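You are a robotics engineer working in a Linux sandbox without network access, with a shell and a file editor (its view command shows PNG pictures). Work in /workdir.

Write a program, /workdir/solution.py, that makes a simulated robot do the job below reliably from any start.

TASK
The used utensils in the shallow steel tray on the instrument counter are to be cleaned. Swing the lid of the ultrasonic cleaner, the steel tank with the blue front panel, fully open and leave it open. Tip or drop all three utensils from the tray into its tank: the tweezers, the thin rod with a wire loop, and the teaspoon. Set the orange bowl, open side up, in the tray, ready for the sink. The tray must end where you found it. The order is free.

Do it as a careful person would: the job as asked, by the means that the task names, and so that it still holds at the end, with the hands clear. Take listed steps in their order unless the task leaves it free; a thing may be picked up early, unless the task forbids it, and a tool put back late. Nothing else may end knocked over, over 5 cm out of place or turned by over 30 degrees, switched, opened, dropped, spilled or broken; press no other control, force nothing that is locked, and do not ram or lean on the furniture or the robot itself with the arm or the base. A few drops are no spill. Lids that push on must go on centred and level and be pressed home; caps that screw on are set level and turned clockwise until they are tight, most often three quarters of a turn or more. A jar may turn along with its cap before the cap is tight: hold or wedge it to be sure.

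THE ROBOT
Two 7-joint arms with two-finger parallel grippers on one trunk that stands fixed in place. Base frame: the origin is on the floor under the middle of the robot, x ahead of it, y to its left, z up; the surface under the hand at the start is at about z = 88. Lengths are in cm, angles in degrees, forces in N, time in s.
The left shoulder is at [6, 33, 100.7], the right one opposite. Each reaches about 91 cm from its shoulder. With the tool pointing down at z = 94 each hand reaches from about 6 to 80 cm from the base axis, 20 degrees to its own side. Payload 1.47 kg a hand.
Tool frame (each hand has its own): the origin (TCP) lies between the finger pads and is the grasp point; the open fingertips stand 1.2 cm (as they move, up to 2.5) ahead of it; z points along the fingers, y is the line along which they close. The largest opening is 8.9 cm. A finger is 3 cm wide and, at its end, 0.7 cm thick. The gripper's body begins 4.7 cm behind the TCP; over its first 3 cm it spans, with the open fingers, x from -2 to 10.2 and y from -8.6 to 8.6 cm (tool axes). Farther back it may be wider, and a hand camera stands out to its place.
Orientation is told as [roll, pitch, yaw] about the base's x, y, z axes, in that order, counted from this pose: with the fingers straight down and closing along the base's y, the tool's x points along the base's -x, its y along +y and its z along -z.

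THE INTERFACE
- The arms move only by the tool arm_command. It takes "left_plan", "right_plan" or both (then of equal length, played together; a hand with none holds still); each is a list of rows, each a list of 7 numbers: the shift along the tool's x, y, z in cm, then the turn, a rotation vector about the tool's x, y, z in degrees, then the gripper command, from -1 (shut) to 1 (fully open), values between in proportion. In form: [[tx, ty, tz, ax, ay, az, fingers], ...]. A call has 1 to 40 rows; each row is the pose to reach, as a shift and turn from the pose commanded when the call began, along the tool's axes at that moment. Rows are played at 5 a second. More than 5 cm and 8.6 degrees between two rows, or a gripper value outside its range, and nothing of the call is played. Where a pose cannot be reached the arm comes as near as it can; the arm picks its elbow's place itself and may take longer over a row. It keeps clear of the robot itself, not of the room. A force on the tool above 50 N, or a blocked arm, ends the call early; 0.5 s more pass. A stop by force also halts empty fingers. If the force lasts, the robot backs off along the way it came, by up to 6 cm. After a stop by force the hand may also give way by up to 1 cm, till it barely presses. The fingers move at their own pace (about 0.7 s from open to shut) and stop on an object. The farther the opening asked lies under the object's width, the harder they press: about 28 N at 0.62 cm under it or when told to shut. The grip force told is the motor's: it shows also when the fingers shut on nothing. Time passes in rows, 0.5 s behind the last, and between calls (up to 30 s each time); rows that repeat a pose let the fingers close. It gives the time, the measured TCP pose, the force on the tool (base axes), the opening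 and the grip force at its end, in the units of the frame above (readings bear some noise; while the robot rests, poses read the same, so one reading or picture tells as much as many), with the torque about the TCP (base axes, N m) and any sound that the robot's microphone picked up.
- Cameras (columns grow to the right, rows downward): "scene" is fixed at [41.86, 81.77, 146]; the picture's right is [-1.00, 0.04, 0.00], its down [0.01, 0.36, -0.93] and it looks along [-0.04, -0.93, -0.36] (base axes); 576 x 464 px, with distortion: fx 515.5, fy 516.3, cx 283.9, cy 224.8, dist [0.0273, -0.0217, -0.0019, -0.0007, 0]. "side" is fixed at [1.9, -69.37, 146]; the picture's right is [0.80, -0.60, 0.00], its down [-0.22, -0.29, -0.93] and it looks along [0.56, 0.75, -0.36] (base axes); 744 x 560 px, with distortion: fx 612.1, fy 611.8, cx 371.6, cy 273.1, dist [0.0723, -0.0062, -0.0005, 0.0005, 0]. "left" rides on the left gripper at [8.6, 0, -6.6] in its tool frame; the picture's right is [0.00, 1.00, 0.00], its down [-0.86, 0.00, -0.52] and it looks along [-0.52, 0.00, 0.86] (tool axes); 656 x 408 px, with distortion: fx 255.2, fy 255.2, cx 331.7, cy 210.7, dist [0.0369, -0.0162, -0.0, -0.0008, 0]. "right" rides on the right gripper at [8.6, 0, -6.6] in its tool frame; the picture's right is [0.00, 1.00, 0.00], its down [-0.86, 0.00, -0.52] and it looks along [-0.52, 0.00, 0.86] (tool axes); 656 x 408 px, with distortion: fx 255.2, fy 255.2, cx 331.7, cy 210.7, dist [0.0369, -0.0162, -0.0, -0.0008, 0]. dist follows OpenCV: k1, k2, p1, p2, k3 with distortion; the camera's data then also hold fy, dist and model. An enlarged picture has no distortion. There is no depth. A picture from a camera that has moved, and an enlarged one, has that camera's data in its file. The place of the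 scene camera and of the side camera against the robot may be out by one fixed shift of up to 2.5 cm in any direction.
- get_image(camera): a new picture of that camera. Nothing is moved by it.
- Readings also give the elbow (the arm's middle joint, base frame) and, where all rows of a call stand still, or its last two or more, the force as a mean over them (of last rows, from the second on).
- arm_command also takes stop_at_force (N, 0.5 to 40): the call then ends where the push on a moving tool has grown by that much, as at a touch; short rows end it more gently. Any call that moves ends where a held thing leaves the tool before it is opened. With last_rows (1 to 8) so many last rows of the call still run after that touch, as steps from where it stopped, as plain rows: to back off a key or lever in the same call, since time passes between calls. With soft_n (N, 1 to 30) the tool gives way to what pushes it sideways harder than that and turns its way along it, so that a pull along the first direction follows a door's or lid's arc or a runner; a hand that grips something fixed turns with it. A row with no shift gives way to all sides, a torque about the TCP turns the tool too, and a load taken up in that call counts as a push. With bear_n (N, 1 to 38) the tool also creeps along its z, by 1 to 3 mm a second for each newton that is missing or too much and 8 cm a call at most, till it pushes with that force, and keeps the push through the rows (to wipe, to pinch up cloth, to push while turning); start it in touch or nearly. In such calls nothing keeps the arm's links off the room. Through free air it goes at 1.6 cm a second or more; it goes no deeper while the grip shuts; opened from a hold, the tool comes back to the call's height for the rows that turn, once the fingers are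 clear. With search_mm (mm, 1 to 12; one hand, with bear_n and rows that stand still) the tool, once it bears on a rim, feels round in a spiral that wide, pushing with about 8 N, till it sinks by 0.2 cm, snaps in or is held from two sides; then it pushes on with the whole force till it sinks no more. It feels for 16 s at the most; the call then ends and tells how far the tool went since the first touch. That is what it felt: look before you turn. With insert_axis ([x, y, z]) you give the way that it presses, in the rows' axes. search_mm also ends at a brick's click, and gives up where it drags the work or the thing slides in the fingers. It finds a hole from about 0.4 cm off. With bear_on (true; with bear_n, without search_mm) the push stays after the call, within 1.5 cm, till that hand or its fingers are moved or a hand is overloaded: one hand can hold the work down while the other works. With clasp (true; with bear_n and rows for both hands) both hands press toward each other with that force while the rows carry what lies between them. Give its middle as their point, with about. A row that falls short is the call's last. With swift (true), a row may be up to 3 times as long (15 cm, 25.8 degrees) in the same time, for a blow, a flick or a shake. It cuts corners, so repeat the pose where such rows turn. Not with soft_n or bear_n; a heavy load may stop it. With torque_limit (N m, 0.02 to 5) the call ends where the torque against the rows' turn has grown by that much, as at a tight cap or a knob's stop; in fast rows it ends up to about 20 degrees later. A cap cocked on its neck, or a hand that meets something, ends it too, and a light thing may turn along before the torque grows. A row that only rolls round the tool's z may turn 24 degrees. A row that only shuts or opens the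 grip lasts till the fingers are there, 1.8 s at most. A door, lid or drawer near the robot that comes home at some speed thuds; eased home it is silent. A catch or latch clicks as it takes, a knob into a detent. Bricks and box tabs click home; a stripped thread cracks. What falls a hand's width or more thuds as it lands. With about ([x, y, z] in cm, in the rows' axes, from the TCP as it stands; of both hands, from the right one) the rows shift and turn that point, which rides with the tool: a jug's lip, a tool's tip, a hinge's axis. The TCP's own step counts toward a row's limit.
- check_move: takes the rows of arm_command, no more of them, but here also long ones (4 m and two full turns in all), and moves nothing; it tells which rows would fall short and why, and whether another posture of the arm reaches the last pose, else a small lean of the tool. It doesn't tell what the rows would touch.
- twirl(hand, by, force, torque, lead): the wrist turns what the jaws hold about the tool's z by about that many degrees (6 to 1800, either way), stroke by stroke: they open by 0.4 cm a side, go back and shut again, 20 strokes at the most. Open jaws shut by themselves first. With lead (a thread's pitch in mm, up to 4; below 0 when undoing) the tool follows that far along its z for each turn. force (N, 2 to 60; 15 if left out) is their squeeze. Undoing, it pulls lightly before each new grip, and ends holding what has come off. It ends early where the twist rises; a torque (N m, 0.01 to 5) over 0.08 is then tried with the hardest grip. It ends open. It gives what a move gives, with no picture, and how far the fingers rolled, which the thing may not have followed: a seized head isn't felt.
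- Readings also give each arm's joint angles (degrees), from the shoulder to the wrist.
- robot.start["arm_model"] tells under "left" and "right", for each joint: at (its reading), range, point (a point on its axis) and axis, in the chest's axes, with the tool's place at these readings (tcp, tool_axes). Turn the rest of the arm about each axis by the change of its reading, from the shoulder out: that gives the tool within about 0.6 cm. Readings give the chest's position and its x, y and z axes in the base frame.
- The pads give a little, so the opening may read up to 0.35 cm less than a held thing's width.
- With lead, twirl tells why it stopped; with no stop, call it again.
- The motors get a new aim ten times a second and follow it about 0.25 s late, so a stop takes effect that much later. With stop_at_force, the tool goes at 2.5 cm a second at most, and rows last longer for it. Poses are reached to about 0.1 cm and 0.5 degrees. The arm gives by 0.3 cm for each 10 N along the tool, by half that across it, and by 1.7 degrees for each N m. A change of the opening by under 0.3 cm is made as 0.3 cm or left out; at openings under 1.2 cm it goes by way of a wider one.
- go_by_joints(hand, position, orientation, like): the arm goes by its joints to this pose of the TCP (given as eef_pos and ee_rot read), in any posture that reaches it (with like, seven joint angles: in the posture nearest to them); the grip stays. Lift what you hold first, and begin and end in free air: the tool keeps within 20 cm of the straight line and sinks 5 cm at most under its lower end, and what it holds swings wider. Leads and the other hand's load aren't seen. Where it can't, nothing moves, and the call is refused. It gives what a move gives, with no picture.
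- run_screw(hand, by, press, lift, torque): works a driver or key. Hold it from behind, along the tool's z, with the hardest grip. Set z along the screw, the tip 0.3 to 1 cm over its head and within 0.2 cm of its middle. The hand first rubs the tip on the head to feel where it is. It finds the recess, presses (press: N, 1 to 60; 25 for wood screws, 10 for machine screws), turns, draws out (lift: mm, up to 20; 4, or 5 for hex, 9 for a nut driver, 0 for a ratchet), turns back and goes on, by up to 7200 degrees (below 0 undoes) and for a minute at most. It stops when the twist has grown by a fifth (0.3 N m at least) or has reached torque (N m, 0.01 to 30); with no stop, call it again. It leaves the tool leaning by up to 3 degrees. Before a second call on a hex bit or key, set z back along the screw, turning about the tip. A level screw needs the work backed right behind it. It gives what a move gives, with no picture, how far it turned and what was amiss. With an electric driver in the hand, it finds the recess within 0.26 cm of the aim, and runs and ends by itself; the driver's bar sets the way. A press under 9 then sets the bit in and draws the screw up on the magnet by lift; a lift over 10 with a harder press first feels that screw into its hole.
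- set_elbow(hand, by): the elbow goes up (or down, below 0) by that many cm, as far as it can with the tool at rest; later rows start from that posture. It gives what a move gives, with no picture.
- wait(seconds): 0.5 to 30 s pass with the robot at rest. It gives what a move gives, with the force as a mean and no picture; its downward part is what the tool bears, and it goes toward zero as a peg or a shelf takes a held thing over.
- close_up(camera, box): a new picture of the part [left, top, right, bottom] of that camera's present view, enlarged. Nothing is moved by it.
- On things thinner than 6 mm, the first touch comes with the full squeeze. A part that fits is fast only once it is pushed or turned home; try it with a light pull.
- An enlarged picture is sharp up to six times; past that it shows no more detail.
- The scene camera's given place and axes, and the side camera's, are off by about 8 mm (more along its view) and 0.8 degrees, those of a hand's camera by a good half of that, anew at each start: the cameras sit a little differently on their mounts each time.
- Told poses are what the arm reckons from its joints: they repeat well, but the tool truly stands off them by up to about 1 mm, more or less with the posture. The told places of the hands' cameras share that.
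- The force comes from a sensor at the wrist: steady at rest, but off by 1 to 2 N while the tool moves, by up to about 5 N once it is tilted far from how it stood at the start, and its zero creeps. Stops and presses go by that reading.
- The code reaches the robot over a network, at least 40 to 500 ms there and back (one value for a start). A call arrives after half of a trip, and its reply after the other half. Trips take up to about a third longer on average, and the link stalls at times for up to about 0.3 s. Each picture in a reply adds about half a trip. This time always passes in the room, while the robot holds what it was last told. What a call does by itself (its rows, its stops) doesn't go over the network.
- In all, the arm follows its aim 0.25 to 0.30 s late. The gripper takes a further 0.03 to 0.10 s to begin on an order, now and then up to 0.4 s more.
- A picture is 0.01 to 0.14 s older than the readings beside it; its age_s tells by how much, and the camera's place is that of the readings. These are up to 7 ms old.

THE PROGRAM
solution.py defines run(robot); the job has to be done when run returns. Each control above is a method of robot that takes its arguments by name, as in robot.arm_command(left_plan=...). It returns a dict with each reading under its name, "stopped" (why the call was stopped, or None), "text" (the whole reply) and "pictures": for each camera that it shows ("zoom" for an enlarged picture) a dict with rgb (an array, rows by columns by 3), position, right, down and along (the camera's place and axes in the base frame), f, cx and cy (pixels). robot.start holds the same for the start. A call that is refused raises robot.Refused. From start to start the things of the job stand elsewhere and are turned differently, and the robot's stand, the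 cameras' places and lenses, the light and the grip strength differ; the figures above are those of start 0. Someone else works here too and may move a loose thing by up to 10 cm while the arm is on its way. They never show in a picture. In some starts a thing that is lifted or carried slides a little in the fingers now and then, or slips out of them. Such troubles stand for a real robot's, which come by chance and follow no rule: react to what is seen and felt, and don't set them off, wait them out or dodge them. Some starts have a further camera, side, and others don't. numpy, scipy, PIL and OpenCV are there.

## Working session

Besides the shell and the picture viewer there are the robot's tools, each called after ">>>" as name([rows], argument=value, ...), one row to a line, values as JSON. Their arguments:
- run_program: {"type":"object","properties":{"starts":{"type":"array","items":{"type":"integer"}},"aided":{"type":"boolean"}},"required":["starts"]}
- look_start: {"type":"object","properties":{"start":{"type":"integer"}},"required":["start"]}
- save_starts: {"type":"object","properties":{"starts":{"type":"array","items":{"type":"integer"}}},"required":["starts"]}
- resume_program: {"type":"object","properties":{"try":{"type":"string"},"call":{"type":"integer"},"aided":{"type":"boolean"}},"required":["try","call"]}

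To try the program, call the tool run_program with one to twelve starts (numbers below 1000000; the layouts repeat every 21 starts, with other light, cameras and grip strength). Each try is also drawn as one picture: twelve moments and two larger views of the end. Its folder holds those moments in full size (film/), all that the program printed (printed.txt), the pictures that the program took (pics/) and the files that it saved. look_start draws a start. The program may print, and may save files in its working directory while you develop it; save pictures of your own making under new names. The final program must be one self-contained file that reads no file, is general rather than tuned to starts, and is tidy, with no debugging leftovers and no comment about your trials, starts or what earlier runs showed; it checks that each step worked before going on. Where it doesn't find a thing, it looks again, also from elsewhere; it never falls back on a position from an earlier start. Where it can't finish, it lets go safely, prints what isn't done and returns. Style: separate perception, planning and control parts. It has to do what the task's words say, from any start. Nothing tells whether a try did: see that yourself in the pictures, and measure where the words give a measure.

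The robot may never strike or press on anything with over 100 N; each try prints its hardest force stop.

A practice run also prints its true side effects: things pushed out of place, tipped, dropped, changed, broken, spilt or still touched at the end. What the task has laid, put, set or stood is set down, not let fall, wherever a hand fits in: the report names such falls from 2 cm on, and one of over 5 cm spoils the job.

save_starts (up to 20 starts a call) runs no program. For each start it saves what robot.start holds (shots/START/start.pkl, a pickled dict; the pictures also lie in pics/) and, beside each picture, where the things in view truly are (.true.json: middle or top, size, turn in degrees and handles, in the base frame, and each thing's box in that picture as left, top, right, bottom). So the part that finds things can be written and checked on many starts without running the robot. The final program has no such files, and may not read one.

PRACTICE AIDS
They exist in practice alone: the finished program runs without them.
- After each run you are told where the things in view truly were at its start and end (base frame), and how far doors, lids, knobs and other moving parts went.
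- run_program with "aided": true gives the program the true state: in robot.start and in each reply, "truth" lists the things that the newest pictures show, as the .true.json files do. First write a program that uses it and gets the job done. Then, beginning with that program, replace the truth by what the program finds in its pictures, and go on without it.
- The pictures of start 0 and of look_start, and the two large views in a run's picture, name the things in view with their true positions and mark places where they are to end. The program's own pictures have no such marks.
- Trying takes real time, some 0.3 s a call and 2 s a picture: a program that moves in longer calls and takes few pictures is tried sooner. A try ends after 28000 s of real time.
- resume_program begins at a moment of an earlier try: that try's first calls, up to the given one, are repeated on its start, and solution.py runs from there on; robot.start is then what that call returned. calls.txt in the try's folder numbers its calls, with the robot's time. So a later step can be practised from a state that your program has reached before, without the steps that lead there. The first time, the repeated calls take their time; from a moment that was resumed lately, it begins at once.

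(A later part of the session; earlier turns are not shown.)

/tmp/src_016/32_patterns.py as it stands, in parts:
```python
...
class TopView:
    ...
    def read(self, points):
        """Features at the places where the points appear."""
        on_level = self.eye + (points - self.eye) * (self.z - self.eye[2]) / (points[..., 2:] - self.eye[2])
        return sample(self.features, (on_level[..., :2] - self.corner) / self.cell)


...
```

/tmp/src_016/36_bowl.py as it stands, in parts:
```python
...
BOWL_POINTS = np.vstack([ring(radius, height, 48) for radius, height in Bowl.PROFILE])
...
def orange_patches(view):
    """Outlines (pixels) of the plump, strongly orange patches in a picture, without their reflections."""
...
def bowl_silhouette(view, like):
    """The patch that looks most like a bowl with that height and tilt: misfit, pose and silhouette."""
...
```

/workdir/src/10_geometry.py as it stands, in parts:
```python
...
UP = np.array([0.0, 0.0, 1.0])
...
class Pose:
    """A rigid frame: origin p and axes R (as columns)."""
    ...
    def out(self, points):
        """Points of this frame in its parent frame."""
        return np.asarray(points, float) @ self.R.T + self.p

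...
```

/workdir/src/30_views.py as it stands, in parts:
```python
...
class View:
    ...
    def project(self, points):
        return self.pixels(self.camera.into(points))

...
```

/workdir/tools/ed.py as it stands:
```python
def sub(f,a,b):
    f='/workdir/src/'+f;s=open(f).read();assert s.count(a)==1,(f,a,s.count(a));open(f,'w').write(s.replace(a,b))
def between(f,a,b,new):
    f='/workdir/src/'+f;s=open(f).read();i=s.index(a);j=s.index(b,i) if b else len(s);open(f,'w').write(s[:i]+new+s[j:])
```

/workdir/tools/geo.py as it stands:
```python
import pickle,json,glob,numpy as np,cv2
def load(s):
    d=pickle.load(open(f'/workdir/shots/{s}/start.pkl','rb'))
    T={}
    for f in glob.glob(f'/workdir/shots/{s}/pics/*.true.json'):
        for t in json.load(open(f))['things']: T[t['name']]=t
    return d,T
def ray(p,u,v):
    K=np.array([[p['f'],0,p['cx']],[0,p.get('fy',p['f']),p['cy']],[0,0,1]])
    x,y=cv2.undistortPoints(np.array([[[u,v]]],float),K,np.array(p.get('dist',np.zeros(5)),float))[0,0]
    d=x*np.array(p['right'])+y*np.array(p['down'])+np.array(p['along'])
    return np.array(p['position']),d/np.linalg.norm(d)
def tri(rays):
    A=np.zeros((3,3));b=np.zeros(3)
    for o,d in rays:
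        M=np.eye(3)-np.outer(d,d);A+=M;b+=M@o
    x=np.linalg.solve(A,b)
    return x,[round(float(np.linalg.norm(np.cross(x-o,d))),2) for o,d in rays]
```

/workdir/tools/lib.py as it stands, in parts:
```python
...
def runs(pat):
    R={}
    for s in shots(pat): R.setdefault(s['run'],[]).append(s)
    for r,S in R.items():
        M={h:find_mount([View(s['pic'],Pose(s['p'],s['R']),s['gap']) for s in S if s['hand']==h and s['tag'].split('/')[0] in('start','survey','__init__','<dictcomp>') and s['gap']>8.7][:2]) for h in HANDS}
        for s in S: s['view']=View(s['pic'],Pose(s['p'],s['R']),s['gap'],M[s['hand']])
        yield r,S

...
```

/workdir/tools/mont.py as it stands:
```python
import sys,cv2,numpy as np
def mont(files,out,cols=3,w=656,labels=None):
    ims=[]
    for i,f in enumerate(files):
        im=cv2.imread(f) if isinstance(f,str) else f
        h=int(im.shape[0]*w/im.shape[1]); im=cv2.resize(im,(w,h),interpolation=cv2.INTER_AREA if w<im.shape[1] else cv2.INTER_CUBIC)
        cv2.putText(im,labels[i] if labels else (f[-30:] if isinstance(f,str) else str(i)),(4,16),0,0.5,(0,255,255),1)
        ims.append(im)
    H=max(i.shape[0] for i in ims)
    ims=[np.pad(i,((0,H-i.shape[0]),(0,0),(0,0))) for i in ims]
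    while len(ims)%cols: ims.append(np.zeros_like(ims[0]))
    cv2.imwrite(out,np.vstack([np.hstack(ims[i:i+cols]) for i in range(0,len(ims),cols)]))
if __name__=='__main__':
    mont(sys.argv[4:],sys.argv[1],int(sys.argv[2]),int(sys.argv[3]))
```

```bash
cd /workdir; cat src/30_views.py src/32_patterns.py
```

```text
# ======================================================================================
# Perception
# ======================================================================================

class View:
    """A hand camera's picture, freed of distortion. The mount corrects the camera's told place."""

    def __init__(self, picture, tool, gap, mount=Pose([0, 0, 0])):
        self.tool, self.gap = tool, gap
        self.told = Pose(picture["position"], np.column_stack([picture[k] for k in ("right", "down", "along")]))
        self.camera = self.told * mount
        self.lens = np.array([[picture["f"], 0, picture["cx"]],
                              [0, picture.get("fy", picture["f"]), picture["cy"]], [0, 0, 1]])
        self.size = picture["rgb"].shape[1::-1]
        columns, rows = cv2.initUndistortRectifyMap(self.lens, np.array(picture.get("dist", np.zeros(5))),
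                                                    None, self.lens, self.size, cv2.CV_32FC1)
        self.rgb = cv2.remap(picture["rgb"], columns, rows, cv2.INTER_CUBIC,
                             borderMode=cv2.BORDER_REPLICATE).astype(np.float32)
        cast = np.median((self.rgb[::4, ::4] + 5) / (self.rgb[::4, ::4, 1:2] + 5), axis=(0, 1))
        self.tint = np.clip(cast, 0.8, 1.25)

    def pixels(self, local):
        """Columns and rows of points in the camera's frame."""
        return (local[..., :2] / np.maximum(local[..., 2:], 0.1)) @ self.lens[:2, :2] + self.lens[:2, 2]

    def project(self, points):
        return self.pixels(self.camera.into(points))

    def on_level(self, pixel, z):
        """Where the ray through a pixel meets the level z."""
        ray = self.camera.R @ np.linalg.solve(self.lens, [*pixel, 1.0])
        return self.camera.p + ray * (z - self.camera.p[2]) / ray[2]

    def blank_out(self, solid):
        """Takes what the solid covers out of the free part of the picture."""
        for corners in solid.corners(0.2):
            cv2.fillConvexPoly(self.free, cv2.convexHull(self.project(corners).astype(np.int32)), 0)

    @cached_property
    def free(self):
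        """1 where the picture shows the room, 0 on the hand's own fingers and along the border."""
        self.free = np.pad(np.ones(np.subtract(self.size[::-1], 4), np.float32), 2)
        self.blank_out(Solid(finger_boxes(self.gap) + palm_boxes(self.gap)[:3], self.tool))
        return self.free


def sample(image, pixels):
    """Interpolated values of an image at (column, row) places; 0 outside."""
    grid = np.asarray(pixels, np.float32)
    values = cv2.remap(image, grid.reshape(-1, grid.shape[-2], 2), None, cv2.INTER_LINEAR)
    return values.reshape(grid.shape[:-1] + image.shape[2:])


# ---- How a camera truly sits on its hand, told by the outline of the open fingers ----

# Edges of one open finger in the tool frame; the finger lies to the same side of each.
FINGER_EDGES = [((-1.5, 4.44, -2.0), (-1.5, 4.44, 0.7)),
                ((-1.0, 4.44, 1.2), (1.0, 4.44, 1.2)),
                ((1.55, 4.7, 1.2), (1.55, 5.05, 1.2)),
                ((1.55, 5.16, 1.0), (1.55, 5.16, 0.2)),
                ((0.8, 5.84, 0.0), (0.8, 5.84, -2.0))]
MOUNT_SPREAD = np.array([0.3, 0.3, 0.6, 0.4, 0.4, 0.4])      # cm and degrees


def mount_pose(values):
    return Pose(values[:3], turn(values[3:], 1.0))


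def finger_outline(view):
    """Points on the fingers' outline in the told camera frame, and outward normals in the picture."""
    to_camera = view.told.inverse() * view.tool
    points, normals = [], []
    for (start, end), side in product(FINGER_EDGES, (1, -1)):
        line = to_camera.out(np.linspace(start, end, 10) * [1, side, 1])
        across, down = np.ptp(view.pixels(line), axis=0) * np.sign(np.diff(view.pixels(line[[0, -1]]), axis=0)[0])
        points.append(line)
        normals += [side * np.array([down, -across]) / np.hypot(across, down)] * len(line)
    return np.vstack(points), np.array(normals)


def find_mount(views):
    """The correction of a hand camera's told place, from its pictures with the fingers wide open."""
    points, normals = finger_outline(views[0])
    pixels = views[0].pixels
    greys = [cv2.GaussianBlur(view.rgb.mean(axis=2), (0, 0), 0.8) for view in views]
    shifts = np.array(list(product(np.arange(-1.2, 1.21, 0.15), np.arange(-1.2, 1.21, 0.15), np.arange(-2.1, 2.11, 0.15))))
    places = pixels(points - shifts[:, None])
    contrast = sum(np.clip(np.log((sample(grey, places + 3 * normals) + 8) / (sample(grey, places - 3 * normals) + 8)),
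                           -0.7, 0.7) for grey in greys)
    values = np.append(shifts[contrast.mean(axis=1).argmax()], np.zeros(3))
    for reach in (5.0, 2.5):
        steps = np.linspace(-reach, reach, 41)
        places = pixels(mount_pose(values).into(points))
        across = places + steps[:, None, None] * normals
        rises = np.array([sample(grey, across + normals) - sample(grey, across - normals) for grey in greys])
        found, weight = steps[rises.argmax(axis=1)], np.clip(rises.max(axis=1) / 20, 0, 1)

        def misfit(trial):
            moved = np.sum((pixels(mount_pose(trial).into(points)) - places) * normals, axis=1)
            return np.append(weight * (moved - found), 2 * trial / MOUNT_SPREAD)

        values = optimize.least_squares(misfit, values, loss="soft_l1", f_scale=1.0).x
    find_mount.debug = (values, found, weight)
    return mount_pose(values)


# ---- Matching patterns of edges and colour -------------------------------------------

def edge_directions(slope, valid, over_grain, least):
    """Slopes as complex numbers of doubled angle, of length up to 1 where they stand out of the grain."""
    grain = max(over_grain * np.median(np.abs(slope[valid])), least) if valid.any() else 1.0
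    return valid * slope ** 2 / (np.abs(slope) ** 2 + grain ** 2)


def no_paint(rgb):
    return np.zeros(rgb.shape[:2], np.float32)


def dark_paint(rgb):
    """How much darker each place is than its surroundings."""
    light = np.log(rgb.mean(axis=2) + 8)
    return np.clip((ndimage.median_filter(light[::3, ::3], 13).repeat(3, 0).repeat(3, 1)
                    [:light.shape[0], :light.shape[1]] - light) / 0.5, 0, 1)


def blue_paint(rgb):
    return np.clip((rgb[..., 2] - rgb[..., 0]) / (rgb.mean(axis=2) + 10) / 0.25 - 0.6, 0, 1)


def brass_paint(rgb):
    """How much yellower each place is than its surroundings."""
    yellow = (rgb[..., 0] - rgb[..., 2]) / (rgb.mean(axis=2) + 15)
    around = ndimage.median_filter(yellow[::4, ::4], 9).repeat(4, 0).repeat(4, 1)
    return np.clip((yellow - around[:yellow.shape[0], :yellow.shape[1]] - 0.04) / 0.2, 0, 1)


def steel_paint(rgb):
    """Sharp edges that run in all directions at once, as on polished curved steel, and narrow light stripes."""
    light = np.log(rgb.mean(axis=2) + 15)
    down, across = np.gradient(light - ndimage.gaussian_filter(light, 2.0))
    edges = edge_directions(across + 1j * down, np.ones(light.shape, bool) & (rgb.max(axis=2) > 0), 4.0, 0.02)
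    glitter = ndimage.gaussian_filter(np.abs(edges), 2.5) - np.abs(ndimage.gaussian_filter(edges, 2.5))
    return 0.65 * np.clip(2.5 * glitter, 0, 1) + 0.35 * np.clip((light - ndimage.grey_opening(light, 11)) / 0.25, 0, 1)


class TopView:
    """A picture redrawn as a level at height z would look from above, as edge and paint features."""

    def __init__(self, view, middle, reach, z, cell, paint=no_paint):
        self.eye, self.z, self.cell = view.camera.p, z, cell
        self.corner = np.asarray(middle[:2], float) - reach
        x, y = np.meshgrid(*(low + np.arange(0, 2 * r, cell)
                             for low, r in zip(self.corner, np.broadcast_to(reach, 2))))
        pixels = view.project(np.dstack([x, y, np.full_like(x, z)]))
        self.free = cv2.erode(sample(view.free, pixels), np.ones((5, 5))) > 0.99
        self.rgb = cv2.GaussianBlur(sample(view.rgb, pixels), (0, 0), 0.7)
        down, across = np.gradient(np.log(self.rgb.mean(axis=2) + 15))
        edges = edge_directions(across + 1j * down, self.free, 2.5, 0.008)
        self.features = np.dstack([edges.real, edges.imag, paint(self.rgb) * self.free,
                                   self.free]).astype(np.float32)

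    def read(self, points):
        """Features at the places where the points appear."""
        on_level = self.eye + (points - self.eye) * (self.z - self.eye[2]) / (points[..., 2:] - self.eye[2])
        return sample(self.features, (on_level[..., :2] - self.corner) / self.cell)


class Pattern:
    """Points of a thing with what is expected there: an edge across a normal, or paint."""

    def __init__(self, points, edges, paints):
        self.points, self.edges, self.paints = points, edges, paints

    @classmethod
    def outline(cls, line, weight=1.0, spacing=0.25):
        """An edge along a line given by its corners."""
        line = np.array(line, float)
        run = np.append(0, np.cumsum(np.linalg.norm(np.diff(line, axis=0), axis=1)))
        stops = np.linspace(0, run[-1], int(run[-1] / spacing) + 2)
        points = np.column_stack([np.interp(stops, run, values) for values in line.T])
        along = np.diff(points, axis=0) @ [1, 1j, 0]
        edges = -(along / np.abs(along)) ** 2 * weight / len(along)
        return cls((points[1:] + points[:-1]) / 2, edges, np.zeros(len(along)))

    @classmethod
    def painted(cls, points, weight):
        points = np.reshape(points, (-1, 3))
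        return cls(points, np.zeros(len(points), complex), np.full(len(points), weight / len(points)))

    def __add__(self, other):
        return Pattern(np.vstack([self.points, other.points]), np.append(self.edges, other.edges),
                       np.append(self.paints, other.paints))

    def weights(self, yaw):
        edges = self.edges * np.exp(2j * np.radians(yaw))
        return np.column_stack([edges.real, edges.imag, self.paints])

    def score(self, tops, pose, hidden=0.3):
        """Agreement with the pictures. That share of the pattern may be hidden without lowering it."""
        features = sum(top.read(pose.out(self.points)) for top in tops)
        seen = max(features[:, 3].mean(), (1 - hidden) * min(len(tops), 2))
        return float(np.sum(features[:, :3] * self.weights(pose.yaw)) / seen)

    def search(self, tops, z, yaws, allowed=None, count=1):
        """The best few poses of the pattern, standing at height z, in top views of one grid."""
        grid = tops[0]
        total = sum(top.features for top in tops)
        features = total[..., :3] / np.maximum(total[..., 3:], min(len(tops), 2))
        half = int(np.linalg.norm(self.points[:, :2], axis=1).max() / grid.cell) + 2
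        best, best_yaw = np.full(grid.free.shape, -np.inf), np.zeros(grid.free.shape)
        features = cv2.copyMakeBorder(features, *[half] * 4, cv2.BORDER_CONSTANT)
        for yaw in yaws:
            columns, rows = np.rint((self.points @ turn(UP, yaw).T)[:, :2] / grid.cell + half).astype(int).T
            kernel = np.zeros((2 * half + 1, 2 * half + 1, 3), np.float32)
            np.add.at(kernel, (rows, columns), self.weights(yaw))
            scores = cv2.matchTemplate(features, kernel, cv2.TM_CCORR)
            best_yaw[scores > best] = yaw
            best = np.maximum(best, scores)
        rows, columns = np.nonzero(best == ndimage.maximum_filter(best, 7))
        poses = (Pose.upright(*grid.corner + grid.cell * np.array([columns[i], rows[i]]), z,
                              best_yaw[rows[i], columns[i]]) for i in np.argsort(-best[rows, columns]))
        return list(islice(filter(allowed, poses), count))

    def refine(self, tops, pose, hidden=0.3):
        """The best pose nearby, and its score."""
        size = np.linalg.norm(self.points[:, :2], axis=1).max()

        def posed(step):
            return Pose.upright(*pose.p[:2] + step[:2], pose.p[2], pose.yaw + np.degrees(step[2] / size))

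        result = optimize.minimize(lambda step: -self.score(tops, posed(step), hidden), np.zeros(3), method="Nelder-Mead",
                                   options={"initial_simplex": np.vstack([np.zeros(3), 1.5 * tops[0].cell * np.eye(3)]),
                                            "xatol": 0.01, "fatol": 1e-3})
        return posed(result.x), -result.fun


def ring(radius, z, count=32):
    angles = np.linspace(0, 2 * np.pi, count + 1)
    return np.column_stack([radius * np.cos(angles), radius * np.sin(angles), np.full(count + 1, z)])


def rounded_box(half_x, half_y, radius, z):
    quarter = ring(radius, 0, 16)
    corners = [quarter[4 * i:4 * i + 5] + [sx * (half_x - radius), sy * (half_y - radius), z]
               for i, (sx, sy) in enumerate(((1, 1), (-1, 1), (-1, -1), (1, -1)))]
    return np.vstack(corners + [corners[0][:1]])


# ---- The cleaner and the tray --------------------------------------------------------

WORK_MIDDLE, WORK_REACH = np.array([50.0, 0.0]), np.array([32.0, 45.0])
KNOB_TOP, LID_TOP = 21.0, 18.8
KNOB_AHEAD = 5.0             # of the cleaner's middle

KNOB_PATTERN = (Pattern.painted([ring(r, KNOB_TOP - 0.2, 12) for r in (0.3, 0.7, 1.05)], 0.6)
                + Pattern.painted(ring(2.6, KNOB_TOP - 1), -0.6)
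                + Pattern.outline(ring(Cleaner.KNOB_RADIUS, KNOB_TOP - 0.2), 0.4))
LID_PATTERN = (Pattern.outline(rounded_box(8.0, 13.0, 1.5, LID_TOP) + [KNOB_AHEAD - 0.1, 0, 0], spacing=0.5)
               + Pattern.painted([(KNOB_AHEAD - Cleaner.HALF_DEPTH, y, z)
                                  for y in range(-11, 12) for z in (2.5, 5.0, 7.5)], 0.5))
MOUTH_PATTERN = (Pattern.outline(rounded_box(6.9, 11.8, 2.0, Cleaner.HEIGHT), 0.6)
                 + Pattern.outline(rounded_box(8.2, 13.1, 0.3, Cleaner.HEIGHT), 0.4))
TRAY_PATTERN = (Pattern.outline(rounded_box(9.7, 6.25, 1.2, Tray.HEIGHT), 0.7)
                + Pattern.outline(rounded_box(9.35, 5.85, 0.9, Tray.FLOOR + 0.1), 0.3))


def find_cleaner(views):
    """The shut cleaner: a dark knob on the lid's level with the lid's edges and the blue panel around it."""
    knob_tops = [TopView(view, WORK_MIDDLE, WORK_REACH, COUNTER_Z + KNOB_TOP - 0.2, 0.25, dark_paint) for view in views]
    best, best_score = None, 1.05
    find_cleaner.debug = (0, 0)
    for knob in KNOB_PATTERN.search(knob_tops, COUNTER_Z, [0], count=3):
        knob, knob_score = KNOB_PATTERN.refine(knob_tops, knob)
        tops = [TopView(view, knob.p, 25, COUNTER_Z + LID_TOP, 0.25, blue_paint) for view in views]
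        yaw = max(range(0, 360, 2), key=lambda a: LID_PATTERN.score(tops, Pose(knob.p, turn(UP, a))))
        lid, lid_score = LID_PATTERN.refine(tops, Pose(knob.p, turn(UP, yaw)))
        find_cleaner.debug = max(find_cleaner.debug, (knob_score, lid_score), key=sum)
        if knob_score > 0.55 and knob_score + lid_score > best_score:
            best, best_score = Cleaner(Pose(knob.p + KNOB_AHEAD * lid.R[:, 0], lid.R)), knob_score + lid_score
    return best


def find_knob(view, cleaner):
    """The cleaner, placed anew by a near picture of its knob; None if the knob isn't about there."""
    expected = cleaner.pose.out([-KNOB_AHEAD, 0, 0])
    tops = [TopView(view, expected, 7, COUNTER_Z + KNOB_TOP - 0.2, 0.2, dark_paint)]
    knob, score = KNOB_PATTERN.refine(tops, KNOB_PATTERN.search(tops, COUNTER_Z, [0])[0])
    find_knob.debug = score
    return Cleaner(cleaner.pose.shifted(knob.p - expected)) if score > 0.65 else None


def find_tray(views, known=None):
    """The tray, anywhere on the counter or about where it is known to have been."""
    middle, reach = (known.pose.p, 22) if known else (WORK_MIDDLE, WORK_REACH)
    tops = [TopView(view, middle, reach, COUNTER_Z + Tray.HEIGHT, 0.25) for view in views]
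    found = [TRAY_PATTERN.refine(tops, pose) for pose in TRAY_PATTERN.search(tops, COUNTER_Z, range(0, 180, 3), count=3)]
    pose, score = max(found, key=lambda pair: pair[1] + (0.08 if known and norm(pair[0].p - known.pose.p) < 0.8 else 0))
    find_tray.debug = sorted([round(s, 2) for _, s in found])[::-1]
    return Tray(pose) if score > 0.5 else None


def find_tank(views, cleaner):
    """The open cleaner: where it was, unless its mouth clearly shows elsewhere."""
    tops = [TopView(view, cleaner.pose.p, 24, COUNTER_Z + Cleaner.HEIGHT, 0.25) for view in views]
    score = MOUTH_PATTERN.refine(tops, cleaner.pose)[1]
    yaws = cleaner.pose.yaw + np.arange(-30, 31, 3)
    pose, best = MOUTH_PATTERN.refine(tops, MOUTH_PATTERN.search(tops, COUNTER_Z, yaws)[0])
    find_tank.debug = (score, best, norm(pose.p - cleaner.pose.p))
    return Cleaner(pose if best > max(0.5, score + 0.2) else cleaner.pose, Cleaner.OPEN_ANGLE)
```

```bash
cd /workdir; cat src/34_utensils.py src/36_bowl.py; cat lib.py ed.py shots.py
```

```text
# ---- The utensils --------------------------------------------------------------------

def mirrored(line):
    return np.array(line, float) * [1, -1, 1]


def both_sides(line, weight):
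    return Pattern.outline(line, weight / 2, 0.15) + Pattern.outline(mirrored(line), weight / 2, 0.15)


def stripes(line, weight):
    points = Pattern.outline(line, spacing=0.15).points
    return Pattern.painted([points, mirrored(points)], weight)


def utensil_patterns():
    blade = [(-4.8, 0.1, 0.4), (-1.0, 0.38, 0.4), (4.8, 0.42, 0.4)]
    tweezers = (stripes(blade, 0.75) + stripes([(-4.8, 0.8, 0.4), (4.8, 1.15, 0.4)], -0.5)
                + stripes([(5.2, 0.3, 0.4), (6.2, 0.3, 0.4)], -0.1) + stripes([(-5.2, 0, 0.4), (-6.2, 0, 0.4)], -0.1)
                + both_sides(np.add(blade, [0, 0.12, 0]), 0.4))
    rod = (stripes([(-2.9, 0.12, 0.35), (2.9, 0.12, 0.35)], 0.55) + stripes([(-5.0, 0.7, 0.3), (5.0, 0.7, 0.3)], -0.5)
           + both_sides([(-3.0, 0.3, 0.3), (3.0, 0.3, 0.3)], 0.15))
    for end in (-1, 1):
        rod += (both_sides([(3.1 * end, 0.12, 0.3), (5.2 * end, 0.12, 0.3)], 0.08)
                + stripes([(3.3 * end, 0.35, 0.3), (5.0 * end, 0.35, 0.3)], -0.08)
                + Pattern.outline(ring(0.4, 0.3, 12) + [5.6 * end, 0, 0], 0.1, 0.15))
    handle = [(-6.9, 0.38, 0.15), (-4.5, 0.4, 0.3), (-2.5, 0.34, 0.65), (-0.6, 0.26, 1.05), (1.8, 0.2, 1.3)]
    scoop = [ring(size, 0) * [2.4, 1.38, 0] + [4.6, 0, 1.05] for size in (0.4, 0.7, 1.0, 1.3)]
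    teaspoon = (stripes(np.multiply(handle, [1, 0.7, 1]), 0.55) + stripes(np.add(handle, [0, 0.35, 0]), -0.35)
                + stripes([(-7.6, 0.25, 0.15), (-9.0, 0.25, 0.15)], -0.15)
                + Pattern.outline(ring(0.35, 0.15, 12)[3:10] + [-6.7, 0, 0], 0.1, 0.1)
                + Pattern.outline(scoop[2], 0.4, 0.15) + Pattern.painted(scoop[:3], 0.7) + Pattern.painted(scoop[3], -0.15))
    return {"tweezers": tweezers, "rod": rod, "teaspoon": teaspoon}


UTENSIL_PATTERNS = utensil_patterns()
UTENSIL_LEVEL = {"tweezers": 0.4, "rod": 0.3, "teaspoon": 0.9}
UTENSIL_PAINT = {"tweezers": brass_paint, "rod": brass_paint, "teaspoon": steel_paint}
UTENSIL_SCORE = {"tweezers": 0.56, "rod": 0.52, "teaspoon": 0.66}      # the least that counts as a find


def utensil_candidates(kind, views, middle, reach, z, yaws, allowed):
    """Likely poses of a utensil that lies on the level z, each with how well it fits (from 1 on: found)."""
    pattern = UTENSIL_PATTERNS[kind]
    tops = [TopView(view, middle, reach, z + UTENSIL_LEVEL[kind], 0.1, UTENSIL_PAINT[kind]) for view in views]
    found = (pattern.refine(tops, pose, 0.0) for pose in pattern.search(tops, z, yaws, allowed, count=6))
    return sorted(((score / UTENSIL_SCORE[kind], Utensil(kind, pose)) for pose, score in found),
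                  key=lambda pair: -pair[0])


def find_utensils(kinds, views, middle, reach, level, allowed, phantoms=()):
    """At most one utensil of each kind, no two in the same place. level(point) is what they lie on."""
    candidates = []
    for kind in kinds:
        yaws = range(0, 180 if kind == "rod" else 360, 4)
        candidates += utensil_candidates(kind, views, middle, reach, level(middle), yaws, lambda pose: allowed(pose.p))
    found = []
    find_utensils.debug = [max([0] + [f for f, u in candidates if u.kind == kind]) for kind in kinds]
    for fit, utensil in sorted(candidates, key=lambda pair: -pair[0]):
        if (fit >= 1 and all(utensil.kind != known.kind and not utensil.coincides(known) for known in found)
                and not any(utensil.kind == phantom.kind and utensil.coincides(phantom) for phantom in phantoms)):
            found.append(Utensil(utensil.kind, utensil.pose.at_height(level(utensil.pose.p))))
    return found


def follow_utensil(view, utensil):
    """A better estimate of a utensil by a near picture; None if it is no longer there."""
    pose = utensil.pose
    found = utensil_candidates(utensil.kind, [view], pose.p, 10, pose.p[2], pose.yaw + np.arange(-6, 7, 2),
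                               lambda near: norm(near.p - pose.p) < 1.2)
    follow_utensil.debug = found[0][0] if found else 0
    return found[0][1] if found and found[0][0] > 0.85 else None


# ---- The bowl ------------------------------------------------------------------------

COMPASS = ring(1.0, 0, 48)[:-1, :2]
BOWL_POINTS = np.vstack([ring(radius, height, 48) for radius, height in Bowl.PROFILE])
BOWL_MISFIT = 0.3            # the most that its outline may be off, on average


def orange_patches(view):
    """Outlines (pixels) of the plump, strongly orange patches in a picture, without their reflections."""
    red, green, blue = np.moveaxis(cv2.GaussianBlur(view.rgb, (0, 0), 0.8) / view.tint, 2, 0)
    strength = (red - blue) / (red + 8) * (green > 0.3 * red) * (green < 0.92 * red)
    labels, count = ndimage.label(ndimage.binary_opening(strength > 0.42, np.ones((5, 5))))
    outlines = []
    for patch in (labels == label for label in range(1, count + 1)):
        if patch.sum() > 300:
            patch = ndimage.binary_fill_holes(patch & (strength > 0.68 * np.median(strength[patch])))
            depth = ndimage.distance_transform_edt(np.pad(patch, 1))[1:-1, 1:-1]
            radius = 0.3 * depth.max()
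            plump = patch & (ndimage.distance_transform_edt(depth <= radius) <= radius + 1)
            contours = cv2.findContours(plump.astype(np.uint8), cv2.RETR_EXTERNAL, cv2.CHAIN_APPROX_NONE)[0]
            outlines += [contour[:, 0].astype(float) for contour in contours if cv2.contourArea(contour) > 300]
    return outlines


class Silhouette:
    """How far an orange patch reaches in each direction of the picture in which it isn't cut off."""

    def __init__(self, view, patch):
        extremes = patch[(patch @ COMPASS.T).argmax(axis=0)]
        seen = sample(view.free, extremes + 4 * COMPASS) > 0.99
        self.view, self.ways = view, COMPASS[seen]
        self.extents = np.sum(extremes * COMPASS, axis=1)[seen] + 0.5
        self.place = view.on_level(patch.mean(axis=0), COUNTER_Z + Bowl.HEIGHT)

    def misfit(self, pose):
        """By how much (cm) the outline of a bowl at that pose is off."""
        scale = norm(pose.p - self.view.camera.p) / self.view.lens[0, 0]
        return scale * ((self.view.project(pose.out(BOWL_POINTS)) @ self.ways.T).max(axis=0) - self.extents)


def fit_bowl(silhouettes, start, tilting=False):
    """The pose near start that fits best, and its misfit. Unless tilting, only x and y change."""
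    def posed(step):
        step = np.pad(step, (0, 5 - len(step)))
        return Pose(start.p + step[:3], turn([*step[3:], 0], 10.0) @ start.R)

    fit = optimize.least_squares(lambda step: np.concatenate([s.misfit(posed(step)) for s in silhouettes]),
                                 np.zeros(5 if tilting else 2), loss="soft_l1", f_scale=0.1)
    return posed(fit.x), float(np.mean(np.abs(fit.fun)))


def bowl_silhouette(view, like):
    """The patch that looks most like a bowl with that height and tilt: misfit, pose and silhouette."""
    fits = [(np.inf, None, None)]
    for silhouette in (Silhouette(view, patch) for patch in orange_patches(view)):
        if len(silhouette.ways) > len(COMPASS) / 2 and np.all(np.abs(silhouette.place[:2] - WORK_MIDDLE) < WORK_REACH):
            pose, misfit = fit_bowl([silhouette], Pose([*silhouette.place[:2], like.p[2]], like.R))
            fits.append((misfit, pose, silhouette))
    return min(fits, key=lambda fit: fit[0])


def follow_bowl(view, bowl):
    """The bowl's place by one picture, given its height and tilt."""
    misfit, pose, _ = bowl_silhouette(view, bowl.pose)
    return Bowl(pose) if misfit < BOWL_MISFIT else None


def find_bowl(views, tray):
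    """The bowl by pictures from two or more places. It counts as tilted only if it clearly is."""
    fits = sorted((bowl_silhouette(view, Pose([0, 0, COUNTER_Z])) for view in views), key=lambda fit: fit[0])
    fits = [fit for fit in fits if fit[0] < min(1.0, 2 * fits[0][0] + 0.15) and norm(fit[1].p - fits[0][1].p) < 4]
    if not fits:
        return None
    start, silhouettes = fits[0][1], [fit[2] for fit in fits]
    pose, misfit = fit_bowl(silhouettes, start.at_height(tray.level(start.p)))
    if len(fits) > 1:
        tilted, tilted_misfit = fit_bowl(silhouettes, pose, tilting=True)
        find_bowl.debug = (misfit, tilted_misfit, Bowl(tilted).tilt)
        if Bowl(tilted).tilt > 8 and tilted_misfit < 0.6 * misfit:
            pose, misfit = tilted, tilted_misfit
    return Bowl(pose) if misfit < BOWL_MISFIT else None


# ---- Taking pictures -----------------------------------------------------------------

class Eyes:
    """The two hand cameras."""

    def __init__(self, robot, arms):
        self.robot, self.arms = robot, arms
        self.mounts = {hand: Pose([0, 0, 0]) for hand in HANDS}

    def view(self, hand, picture):
        return View(picture, self.arms.pose(hand), self.arms.gap(hand), self.mounts[hand])

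    def look(self, hand):
        return self.view(hand, self.robot.get_image(camera=hand)["pictures"][hand])

    def look_closely(self, hand, points):
        """An enlarged picture of the part of the view that holds the points."""
        start = self.robot.start["pictures"][hand]
        local = (self.arms.pose(hand) * CAMERA_IN_TOOL * self.mounts[hand]).into(points)
        pixels = start["f"] * local[:, :2] / np.maximum(local[:, 2:], 1.0) + [start["cx"], start["cy"]]
        size = np.array(start["rgb"].shape[1::-1])
        low = np.clip(pixels.min(axis=0) - 10, 0, size - 60)
        high = np.clip(pixels.max(axis=0) + 10, low + 60, size)
        reply = self.robot.close_up(camera=hand, box=[int(value) for value in (*low, *high)])
        return self.view(hand, reply["pictures"]["zoom"])

    def calibrate(self, hand, views):
        """Learns the camera's mount from views with wide open fingers, and corrects those views."""
        self.mounts[hand] = find_mount(views)
        for view in views:
            view.camera = view.told * self.mounts[hand]cat: lib.py: No such file or directory
cat: ed.py: No such file or directory
cat: shots.py: No such file or directory
```

```bash
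cd /workdir; ls; ls tools; cat tools/lib.py tools/ed.py tools/shots.py tools/ev.sh; ls runs | tail -20
```

```text
mk.sh
pics
runs
shots
solution.py
src
start0
tools
v
__pycache__
ed.py
ev.sh
evalu.py
explib.py
fk.py
geo.py
lib.py
mkset.py
mont.py
old_exp_job.py
planlid.py
shots.py
summ.py
import sys,glob,time,pickle,os
sys.path.insert(0,'/workdir/tools')
for _f in sorted(glob.glob('/workdir/src/[0-4]*.py')): exec(compile(open(_f).read(),_f,'exec'),globals())
from geo import load
from mont import mont
from shots import shots
def tool_of(d,h): return Pose(d[h+'_eef_pos'],Rotation.from_euler('xyz',d[h+'_ee_rot'],degrees=True).as_matrix()@TOOL_DOWN)
np.set_printoptions(precision=2,suppress=True,linewidth=200)
def t_cleaner(T): c=T['ultrasonic cleaner'];return Cleaner(Pose.upright(*c['centre'][:2],88,c['yaw']+90))
def t_pose(T,n): c=T[n];return Pose.upright(*c['centre'][:2],c['foot_top_z'][0],c['yaw'])
NAMES={'tweezers':'used tweezers','rod':'used extractor','teaspoon':'teaspoon'}
def runs(pat):
    R={}
    for s in shots(pat): R.setdefault(s['run'],[]).append(s)
    for r,S in R.items():
        M={h:find_mount([View(s['pic'],Pose(s['p'],s['R']),s['gap']) for s in S if s['hand']==h and s['tag'].split('/')[0] in('start','survey','__init__','<dictcomp>') and s['gap']>8.7][:2]) for h in HANDS}
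        for s in S: s['view']=View(s['pic'],Pose(s['p'],s['R']),s['gap'],M[s['hand']])
        yield r,S

def loadset(f,k):
    S=[s for s in pickle.load(open(f,'rb')) if s['k'] in k.split(',')]
    for s in S: s['view']=View(s['pic'],Pose(s['p'],s['R']),s['gap'],Pose(*s['mount']))
    return S
def sub(f,a,b):
    f='/workdir/src/'+f;s=open(f).read();assert s.count(a)==1,(f,a,s.count(a));open(f,'w').write(s.replace(a,b))
def between(f,a,b,new):
    f='/workdir/src/'+f;s=open(f).read();i=s.index(a);j=s.index(b,i) if b else len(s);open(f,'w').write(s[:i]+new+s[j:])
import pickle,glob,numpy as np,cv2,sys
sys.path.insert(0,'/workdir/tools')
from mont import mont
def shots(pat): 
    out=[]
    for f in sorted(glob.glob(f'/workdir/runs/{pat}/shots.pkl')):
        for s in pickle.load(open(f,'rb')): s['run']=f.split('/')[-2];out.append(s)
    return out
if __name__=='__main__':
    S=[s for s in shots(sys.argv[1]) if s['tag'] in sys.argv[2].split(',')]
    mont([np.ascontiguousarray(s['pic']['rgb'][:,:,::-1]) for s in S],'/workdir/v/a.png',int(sys.argv[3]),int(sys.argv[4]),[s['run'][4:]+' '+s['tag'] for s in S])
# events of runs
for d in /workdir/runs/$1; do echo "== $(basename $d)"; python3 - $d <<'P'
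import sys,re
L=open(sys.argv[1]+'/log.txt').read().split('\n');last={};n=''
for i,l in enumerate(L):
    m=re.match(r'\s+truth (used tweezers|used extractor|teaspoon) (.*) None',l)
    if m: last[m[1].split()[-1]]=m[2]
    if l.startswith('  #'): n=l.split()[0]
    if l.startswith('DEV'): print(n,l,'->',{k:v for k,v in last.items() if k[:3]=={'rod':'ext'}.get(l.split()[2],l.split()[2][:3])})
    elif l.startswith('SAY') and 'dev drop' not in l: print(n,'  ',l[4:].replace('A step failed: ',''))
P
done
014_start49
015_start50
015_start51
015_start52
015_start53
015_start54
015_start55
015_start56
016_start57
016_start58
016_start59
016_start60
016_start61
016_start62
017_start63
017_start64
017_start67
017_start70
017_start74
017_start81
```

```bash
cd /workdir; grep -h "SEE find_bowl" runs/01[5-7]*/log.txt | awk '{print}' | tail -70 | cut -c1-150; echo; grep -h "SEE find_tank" runs/016*/log.txt | cut -c1-150 | head -30
```

```text
SEE find_bowl ('Bowl', [38.76, -5.29, 88.4], 0.0, 0) [0.22 0.21 1.46]
SEE find_bowl ('Bowl', [44.58, 16.24, 88.0], 0.0, 0) [0.16 0.14 2.64]
SEE find_bowl ('Bowl', [44.63, 16.27, 88.0], 0.0, 0) [0.13 0.1  0.39]
SEE find_bowl ('Bowl', [33.9, -5.36, 88.4], 0.0, 0) [0.25 0.24 0.98]
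SEE find_bowl ('Bowl', [37.09, 25.21, 88.0], 0.0, 0) [0.14 0.11 1.73]
SEE find_bowl ('Bowl', [37.11, 25.45, 88.0], 0.0, 0) [0.1  0.08 0.69]
SEE find_bowl ('Bowl', [34.13, -0.52, 88.4], 0.0, 0) [0.24 0.24 0.63]
SEE find_bowl ('Bowl', [36.7, 19.38, 88.0], 0.0, 0) [0.15 0.14 0.49]
SEE find_bowl ('Bowl', [36.66, 19.52, 88.0], 0.0, 0) [0.04 0.04 1.14]
SEE find_bowl ('Bowl', [38.9, -10.35, 88.4], 0.0, 0) [0.22 0.21 2.11]
SEE find_bowl ('Bowl', [35.07, 29.18, 88.0], 0.0, 0) [0.29 0.19 2.86]
SEE find_bowl ('Bowl', [35.14, 29.09, 88.0], 0.0, 0) [0.1  0.08 0.54]
SEE find_bowl ('Bowl', [33.83, -0.53, 88.4], 0.0, 0) [0.24 0.23 2.85]
SEE find_bowl ('Bowl', [35.45, 18.96, 88.0], 0.0, 0) [0.12 0.09 3.38]
SEE find_bowl ('Bowl', [35.4, 18.99, 88.0], 0.0, 0) [0.09 0.08 1.49]
SEE find_bowl ('Bowl', [33.98, -0.51, 88.4], 0.0, 0) [0.23 0.23 2.51]
SEE find_bowl ('Bowl', [35.39, 21.19, 88.0], 0.0, 0) [0.15 0.11 1.19]
SEE find_bowl ('Bowl', [35.3, 21.29, 88.0], 0.0, 0) [0.07 0.06 0.68]
SEE find_bowl ('Bowl', [33.97, -4.75, 88.4], 0.0, 0) [0.21 0.21 1.05]
SEE find_bowl ('Bowl', [29.19, 18.6, 88.0], 0.0, 0) [0.24 0.22 2.04]
SEE find_bowl ('Bowl', [29.3, 18.78, 88.0], 0.0, 0) [0.09 0.08 0.46]
SEE find_bowl ('Bowl', [34.02, -5.64, 88.4], 0.0, 0) [0.24 0.24 0.6 ]
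SEE find_bowl ('Bowl', [45.3, 27.02, 88.0], 0.0, 0) [0.15 0.13 2.86]
SEE find_bowl ('Bowl', [45.41, 27.22, 88.0], 0.0, 0) [0.06 0.06 0.57]
SEE find_bowl ('Bowl', [33.96, -0.17, 88.4], 0.0, 0) [0.22 0.22 1.46]
SEE find_bowl ('Bowl', [40.53, 13.2, 88.0], 0.0, 0) [0.17 0.15 3.74]
SEE find_bowl ('Bowl', [40.49, 13.24, 88.0], 0.0, 0) [0.17 0.11 1.53]
SEE find_bowl ('Bowl', [38.82, -10.52, 88.4], 0.0, 0) [0.24 0.23 2.56]
SEE find_bowl ('Bowl', [37.28, 24.01, 88.0], 0.0, 0) [0.23 0.16 5.19]
SEE find_bowl ('Bowl', [37.23, 23.97, 88.0], 0.0, 0) [0.12 0.06 1.36]
SEE find_bowl ('Bowl', [33.89, -5.22, 88.4], 0.0, 0) [0.26 0.25 2.78]
SEE find_bowl ('Bowl', [27.61, 16.74, 88.0], 0.0, 0) [0.24 0.22 6.3 ]
SEE find_bowl ('Bowl', [27.62, 16.86, 88.0], 0.0, 0) [0.12 0.07 1.67]
SEE find_bowl ('Bowl', [33.77, -5.33, 88.4], 0.0, 0) [0.26 0.26 1.54]
SEE find_bowl ('Bowl', [45.85, 15.11, 88.0], 0.0, 0) [0.1  0.1  2.63]
SEE find_bowl ('Bowl', [45.89, 15.2, 88.0], 0.0, 0) [0.05 0.04 1.36]
SEE find_bowl ('Bowl', [38.84, -5.39, 88.4], 0.0, 0) [0.18 0.18 1.57]
SEE find_bowl None [0.34 0.29 6.61]
SEE find_bowl ('Bowl', [38.88, 14.96, 88.0], 0.0, 0) [0.28 0.26 2.78]
SEE find_bowl ('Bowl', [38.68, 15.09, 88.0], 0.0, 0) [0.14 0.11 0.89]
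SEE find_bowl ('Bowl', [34.03, -4.87, 88.4], 0.0, 0) [0.29 0.27 1.64]
SEE find_bowl ('Bowl', [35.27, 15.53, 88.0], 0.0, 0) [0.26 0.24 4.89]
SEE find_bowl ('Bowl', [35.05, 15.51, 88.0], 0.0, 0) [0.2  0.12 0.91]
SEE find_bowl None [0.35 0.31 2.36]
SEE find_bowl None [0.32 0.27 4.54]
SEE find_bowl None [0.32 0.27 4.54]
SEE find_bowl None [ 0.84  0.68 41.13]
SEE find_bowl None [0.35 0.31 2.08]
SEE find_bowl None [0.31 0.27 4.8 ]
SEE find_bowl None [0.31 0.27 4.8 ]
SEE find_bowl None [0.47 0.42 7.91]
SEE find_bowl None [0.35 0.31 2.28]
SEE find_bowl None [0.33 0.28 5.2 ]
SEE find_bowl None [0.33 0.28 5.2 ]
SEE find_bowl None [0.33 0.28 5.2 ]
SEE find_bowl None [0.34 0.3  2.05]
SEE find_bowl None [0.3  0.26 4.56]
SEE find_bowl ('Bowl', [38.74, -5.49, 88.4], 0.0, 0) [0.3  0.26 4.56]
SEE find_bowl ('Bowl', [40.3, 21.98, 88.0], 0.0, 0) [0.13 0.12 0.79]
SEE find_bowl ('Bowl', [40.33, 22.11, 88.0], 0.0, 0) [0.07 0.07 0.68]
SEE find_bowl ('Bowl', [33.81, -0.17, 88.4], 0.0, 0) [0.21 0.2  1.26]
SEE find_bowl ('Bowl', [32.81, 20.47, 88.0], 0.0, 0) [0.18 0.16 3.77]
SEE find_bowl ('Bowl', [32.72, 20.6, 88.0], 0.0, 0) [0.15 0.1  0.41]
SEE find_bowl ('Bowl', [33.88, -5.0, 88.4], 0.0, 0) [0.29 0.24 0.89]
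SEE find_bowl ('Bowl', [36.71, 19.26, 88.0], 0.0, 0) [0.25 0.25 1.38]
SEE find_bowl ('Bowl', [36.68, 19.35, 88.0], 0.0, 0) [0.06 0.05 0.79]
SEE find_bowl ('Bowl', [38.88, -10.2, 88.4], 0.0, 0) [0.29 0.28 2.18]
SEE find_bowl ('Bowl', [37.3, 23.85, 88.0], 0.0, 0) [0.1  0.08 0.72]
SEE find_bowl ('Bowl', [37.31, 23.95, 88.0], 0.0, 0) [0.04 0.03 0.73]
SEE find_bowl ('Bowl', [33.69, -5.22, 88.4], 0.0, 0) [0.19 0.18 1.5 ]

SEE find_tank ('Cleaner', [57.97, -8.68, 88.0], -8.7) [0.53 0.52 0.61]
SEE find_tank ('Cleaner', [57.97, -8.68, 88.0], -8.7) [0.53 0.58 1.01]
SEE find_tank ('Cleaner', [57.97, -8.68, 88.0], -8.7) [0.63 0.65 1.89]
SEE find_tank ('Cleaner', [57.97, -8.68, 88.0], -8.7) [0.54 0.58 1.37]
SEE find_tank ('Cleaner', [57.41, -2.59, 88.0], 17.6) [0.54 0.54 0.49]
SEE find_tank ('Cleaner', [57.41, -2.59, 88.0], 17.6) [0.64 0.65 1.7 ]
SEE find_tank ('Cleaner', [57.41, -2.59, 88.0], 17.6) [0.65 0.65 1.43]
SEE find_tank ('Cleaner', [57.41, -2.59, 88.0], 17.6) [0.58 0.64 1.85]
SEE find_tank ('Cleaner', [58.36, -21.31, 88.0], -11.8) [0.6  0.64 0.39]
SEE find_tank ('Cleaner', [58.36, -21.31, 88.0], -11.8) [0.53 0.62 1.68]
SEE find_tank ('Cleaner', [58.36, -21.31, 88.0], -11.8) [0.55 0.55 1.83]
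SEE find_tank ('Cleaner', [58.36, -21.31, 88.0], -11.8) [0.52 0.56 1.84]
SEE find_tank ('Cleaner', [58.98, -1.27, 88.0], 78.0) [0.61 0.61 0.43]
SEE find_tank ('Cleaner', [58.98, -1.27, 88.0], 78.0) [0.62 0.62 0.49]
SEE find_tank ('Cleaner', [58.98, -1.27, 88.0], 78.0) [0.51 0.53 1.47]
SEE find_tank ('Cleaner', [58.15, -5.22, 88.0], -0.0) [0.61 0.62 0.53]
SEE find_tank ('Cleaner', [58.15, -5.22, 88.0], -0.0) [0.47 0.6  1.67]
SEE find_tank ('Cleaner', [58.15, -5.22, 88.0], -0.0) [0.52 0.62 1.9 ]
SEE find_tank ('Cleaner', [58.15, -5.22, 88.0], -0.0) [0.5  0.59 2.14]
SEE find_tank ('Cleaner', [61.75, -11.74, 88.0], -16.8) [0.54 0.54 0.55]
SEE find_tank ('Cleaner', [61.75, -11.74, 88.0], -16.8) [0.6  0.71 0.41]
SEE find_tank ('Cleaner', [61.75, -11.74, 88.0], -16.8) [0.59 0.59 2.63]
SEE find_tank ('Cleaner', [61.75, -11.74, 88.0], -16.8) [0.6  0.69 1.56]
```

```bash
cd /workdir; cat > /tmp/b.py <<'E'
exec(open('tools/lib.py').read())
ims=[];L=[]
for r,S in runs('017_start6[47]'):
    B=[s for s in S if s['tag'].startswith('look_for_bowl')]
    B=[s for s in B if s['truth'].get('orange bowl',s['truth'].get('bowl',{}))]or B
    for s in B[2:5]:
        v=s['view'];im=np.ascontiguousarray(v.rgb[:,:,::-1].clip(0,255).astype(np.uint8))
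        m,p,sil=bowl_silhouette(v,Pose([0,0,88.4]))
        for o in orange_patches(v): cv2.polylines(im,[o.astype(np.int32)],True,(255,0,0),1)
        if p is not None:
            cv2.polylines(im,[cv2.convexHull(v.project(p.out(BOWL_POINTS)).astype(np.int32))],True,(0,255,0),1)
            c=v.project(p.p+2*UP).astype(int);im=cv2.getRectSubPix(im,(220,180),(float(c[0]),float(c[1])))
        ims.append(im);L.append(f'{r[4:]} {m:.2f}')
mont(ims,'v/a.png',3,440,L)
E
python3 /tmp/b.py
```

```text
(no output)
```

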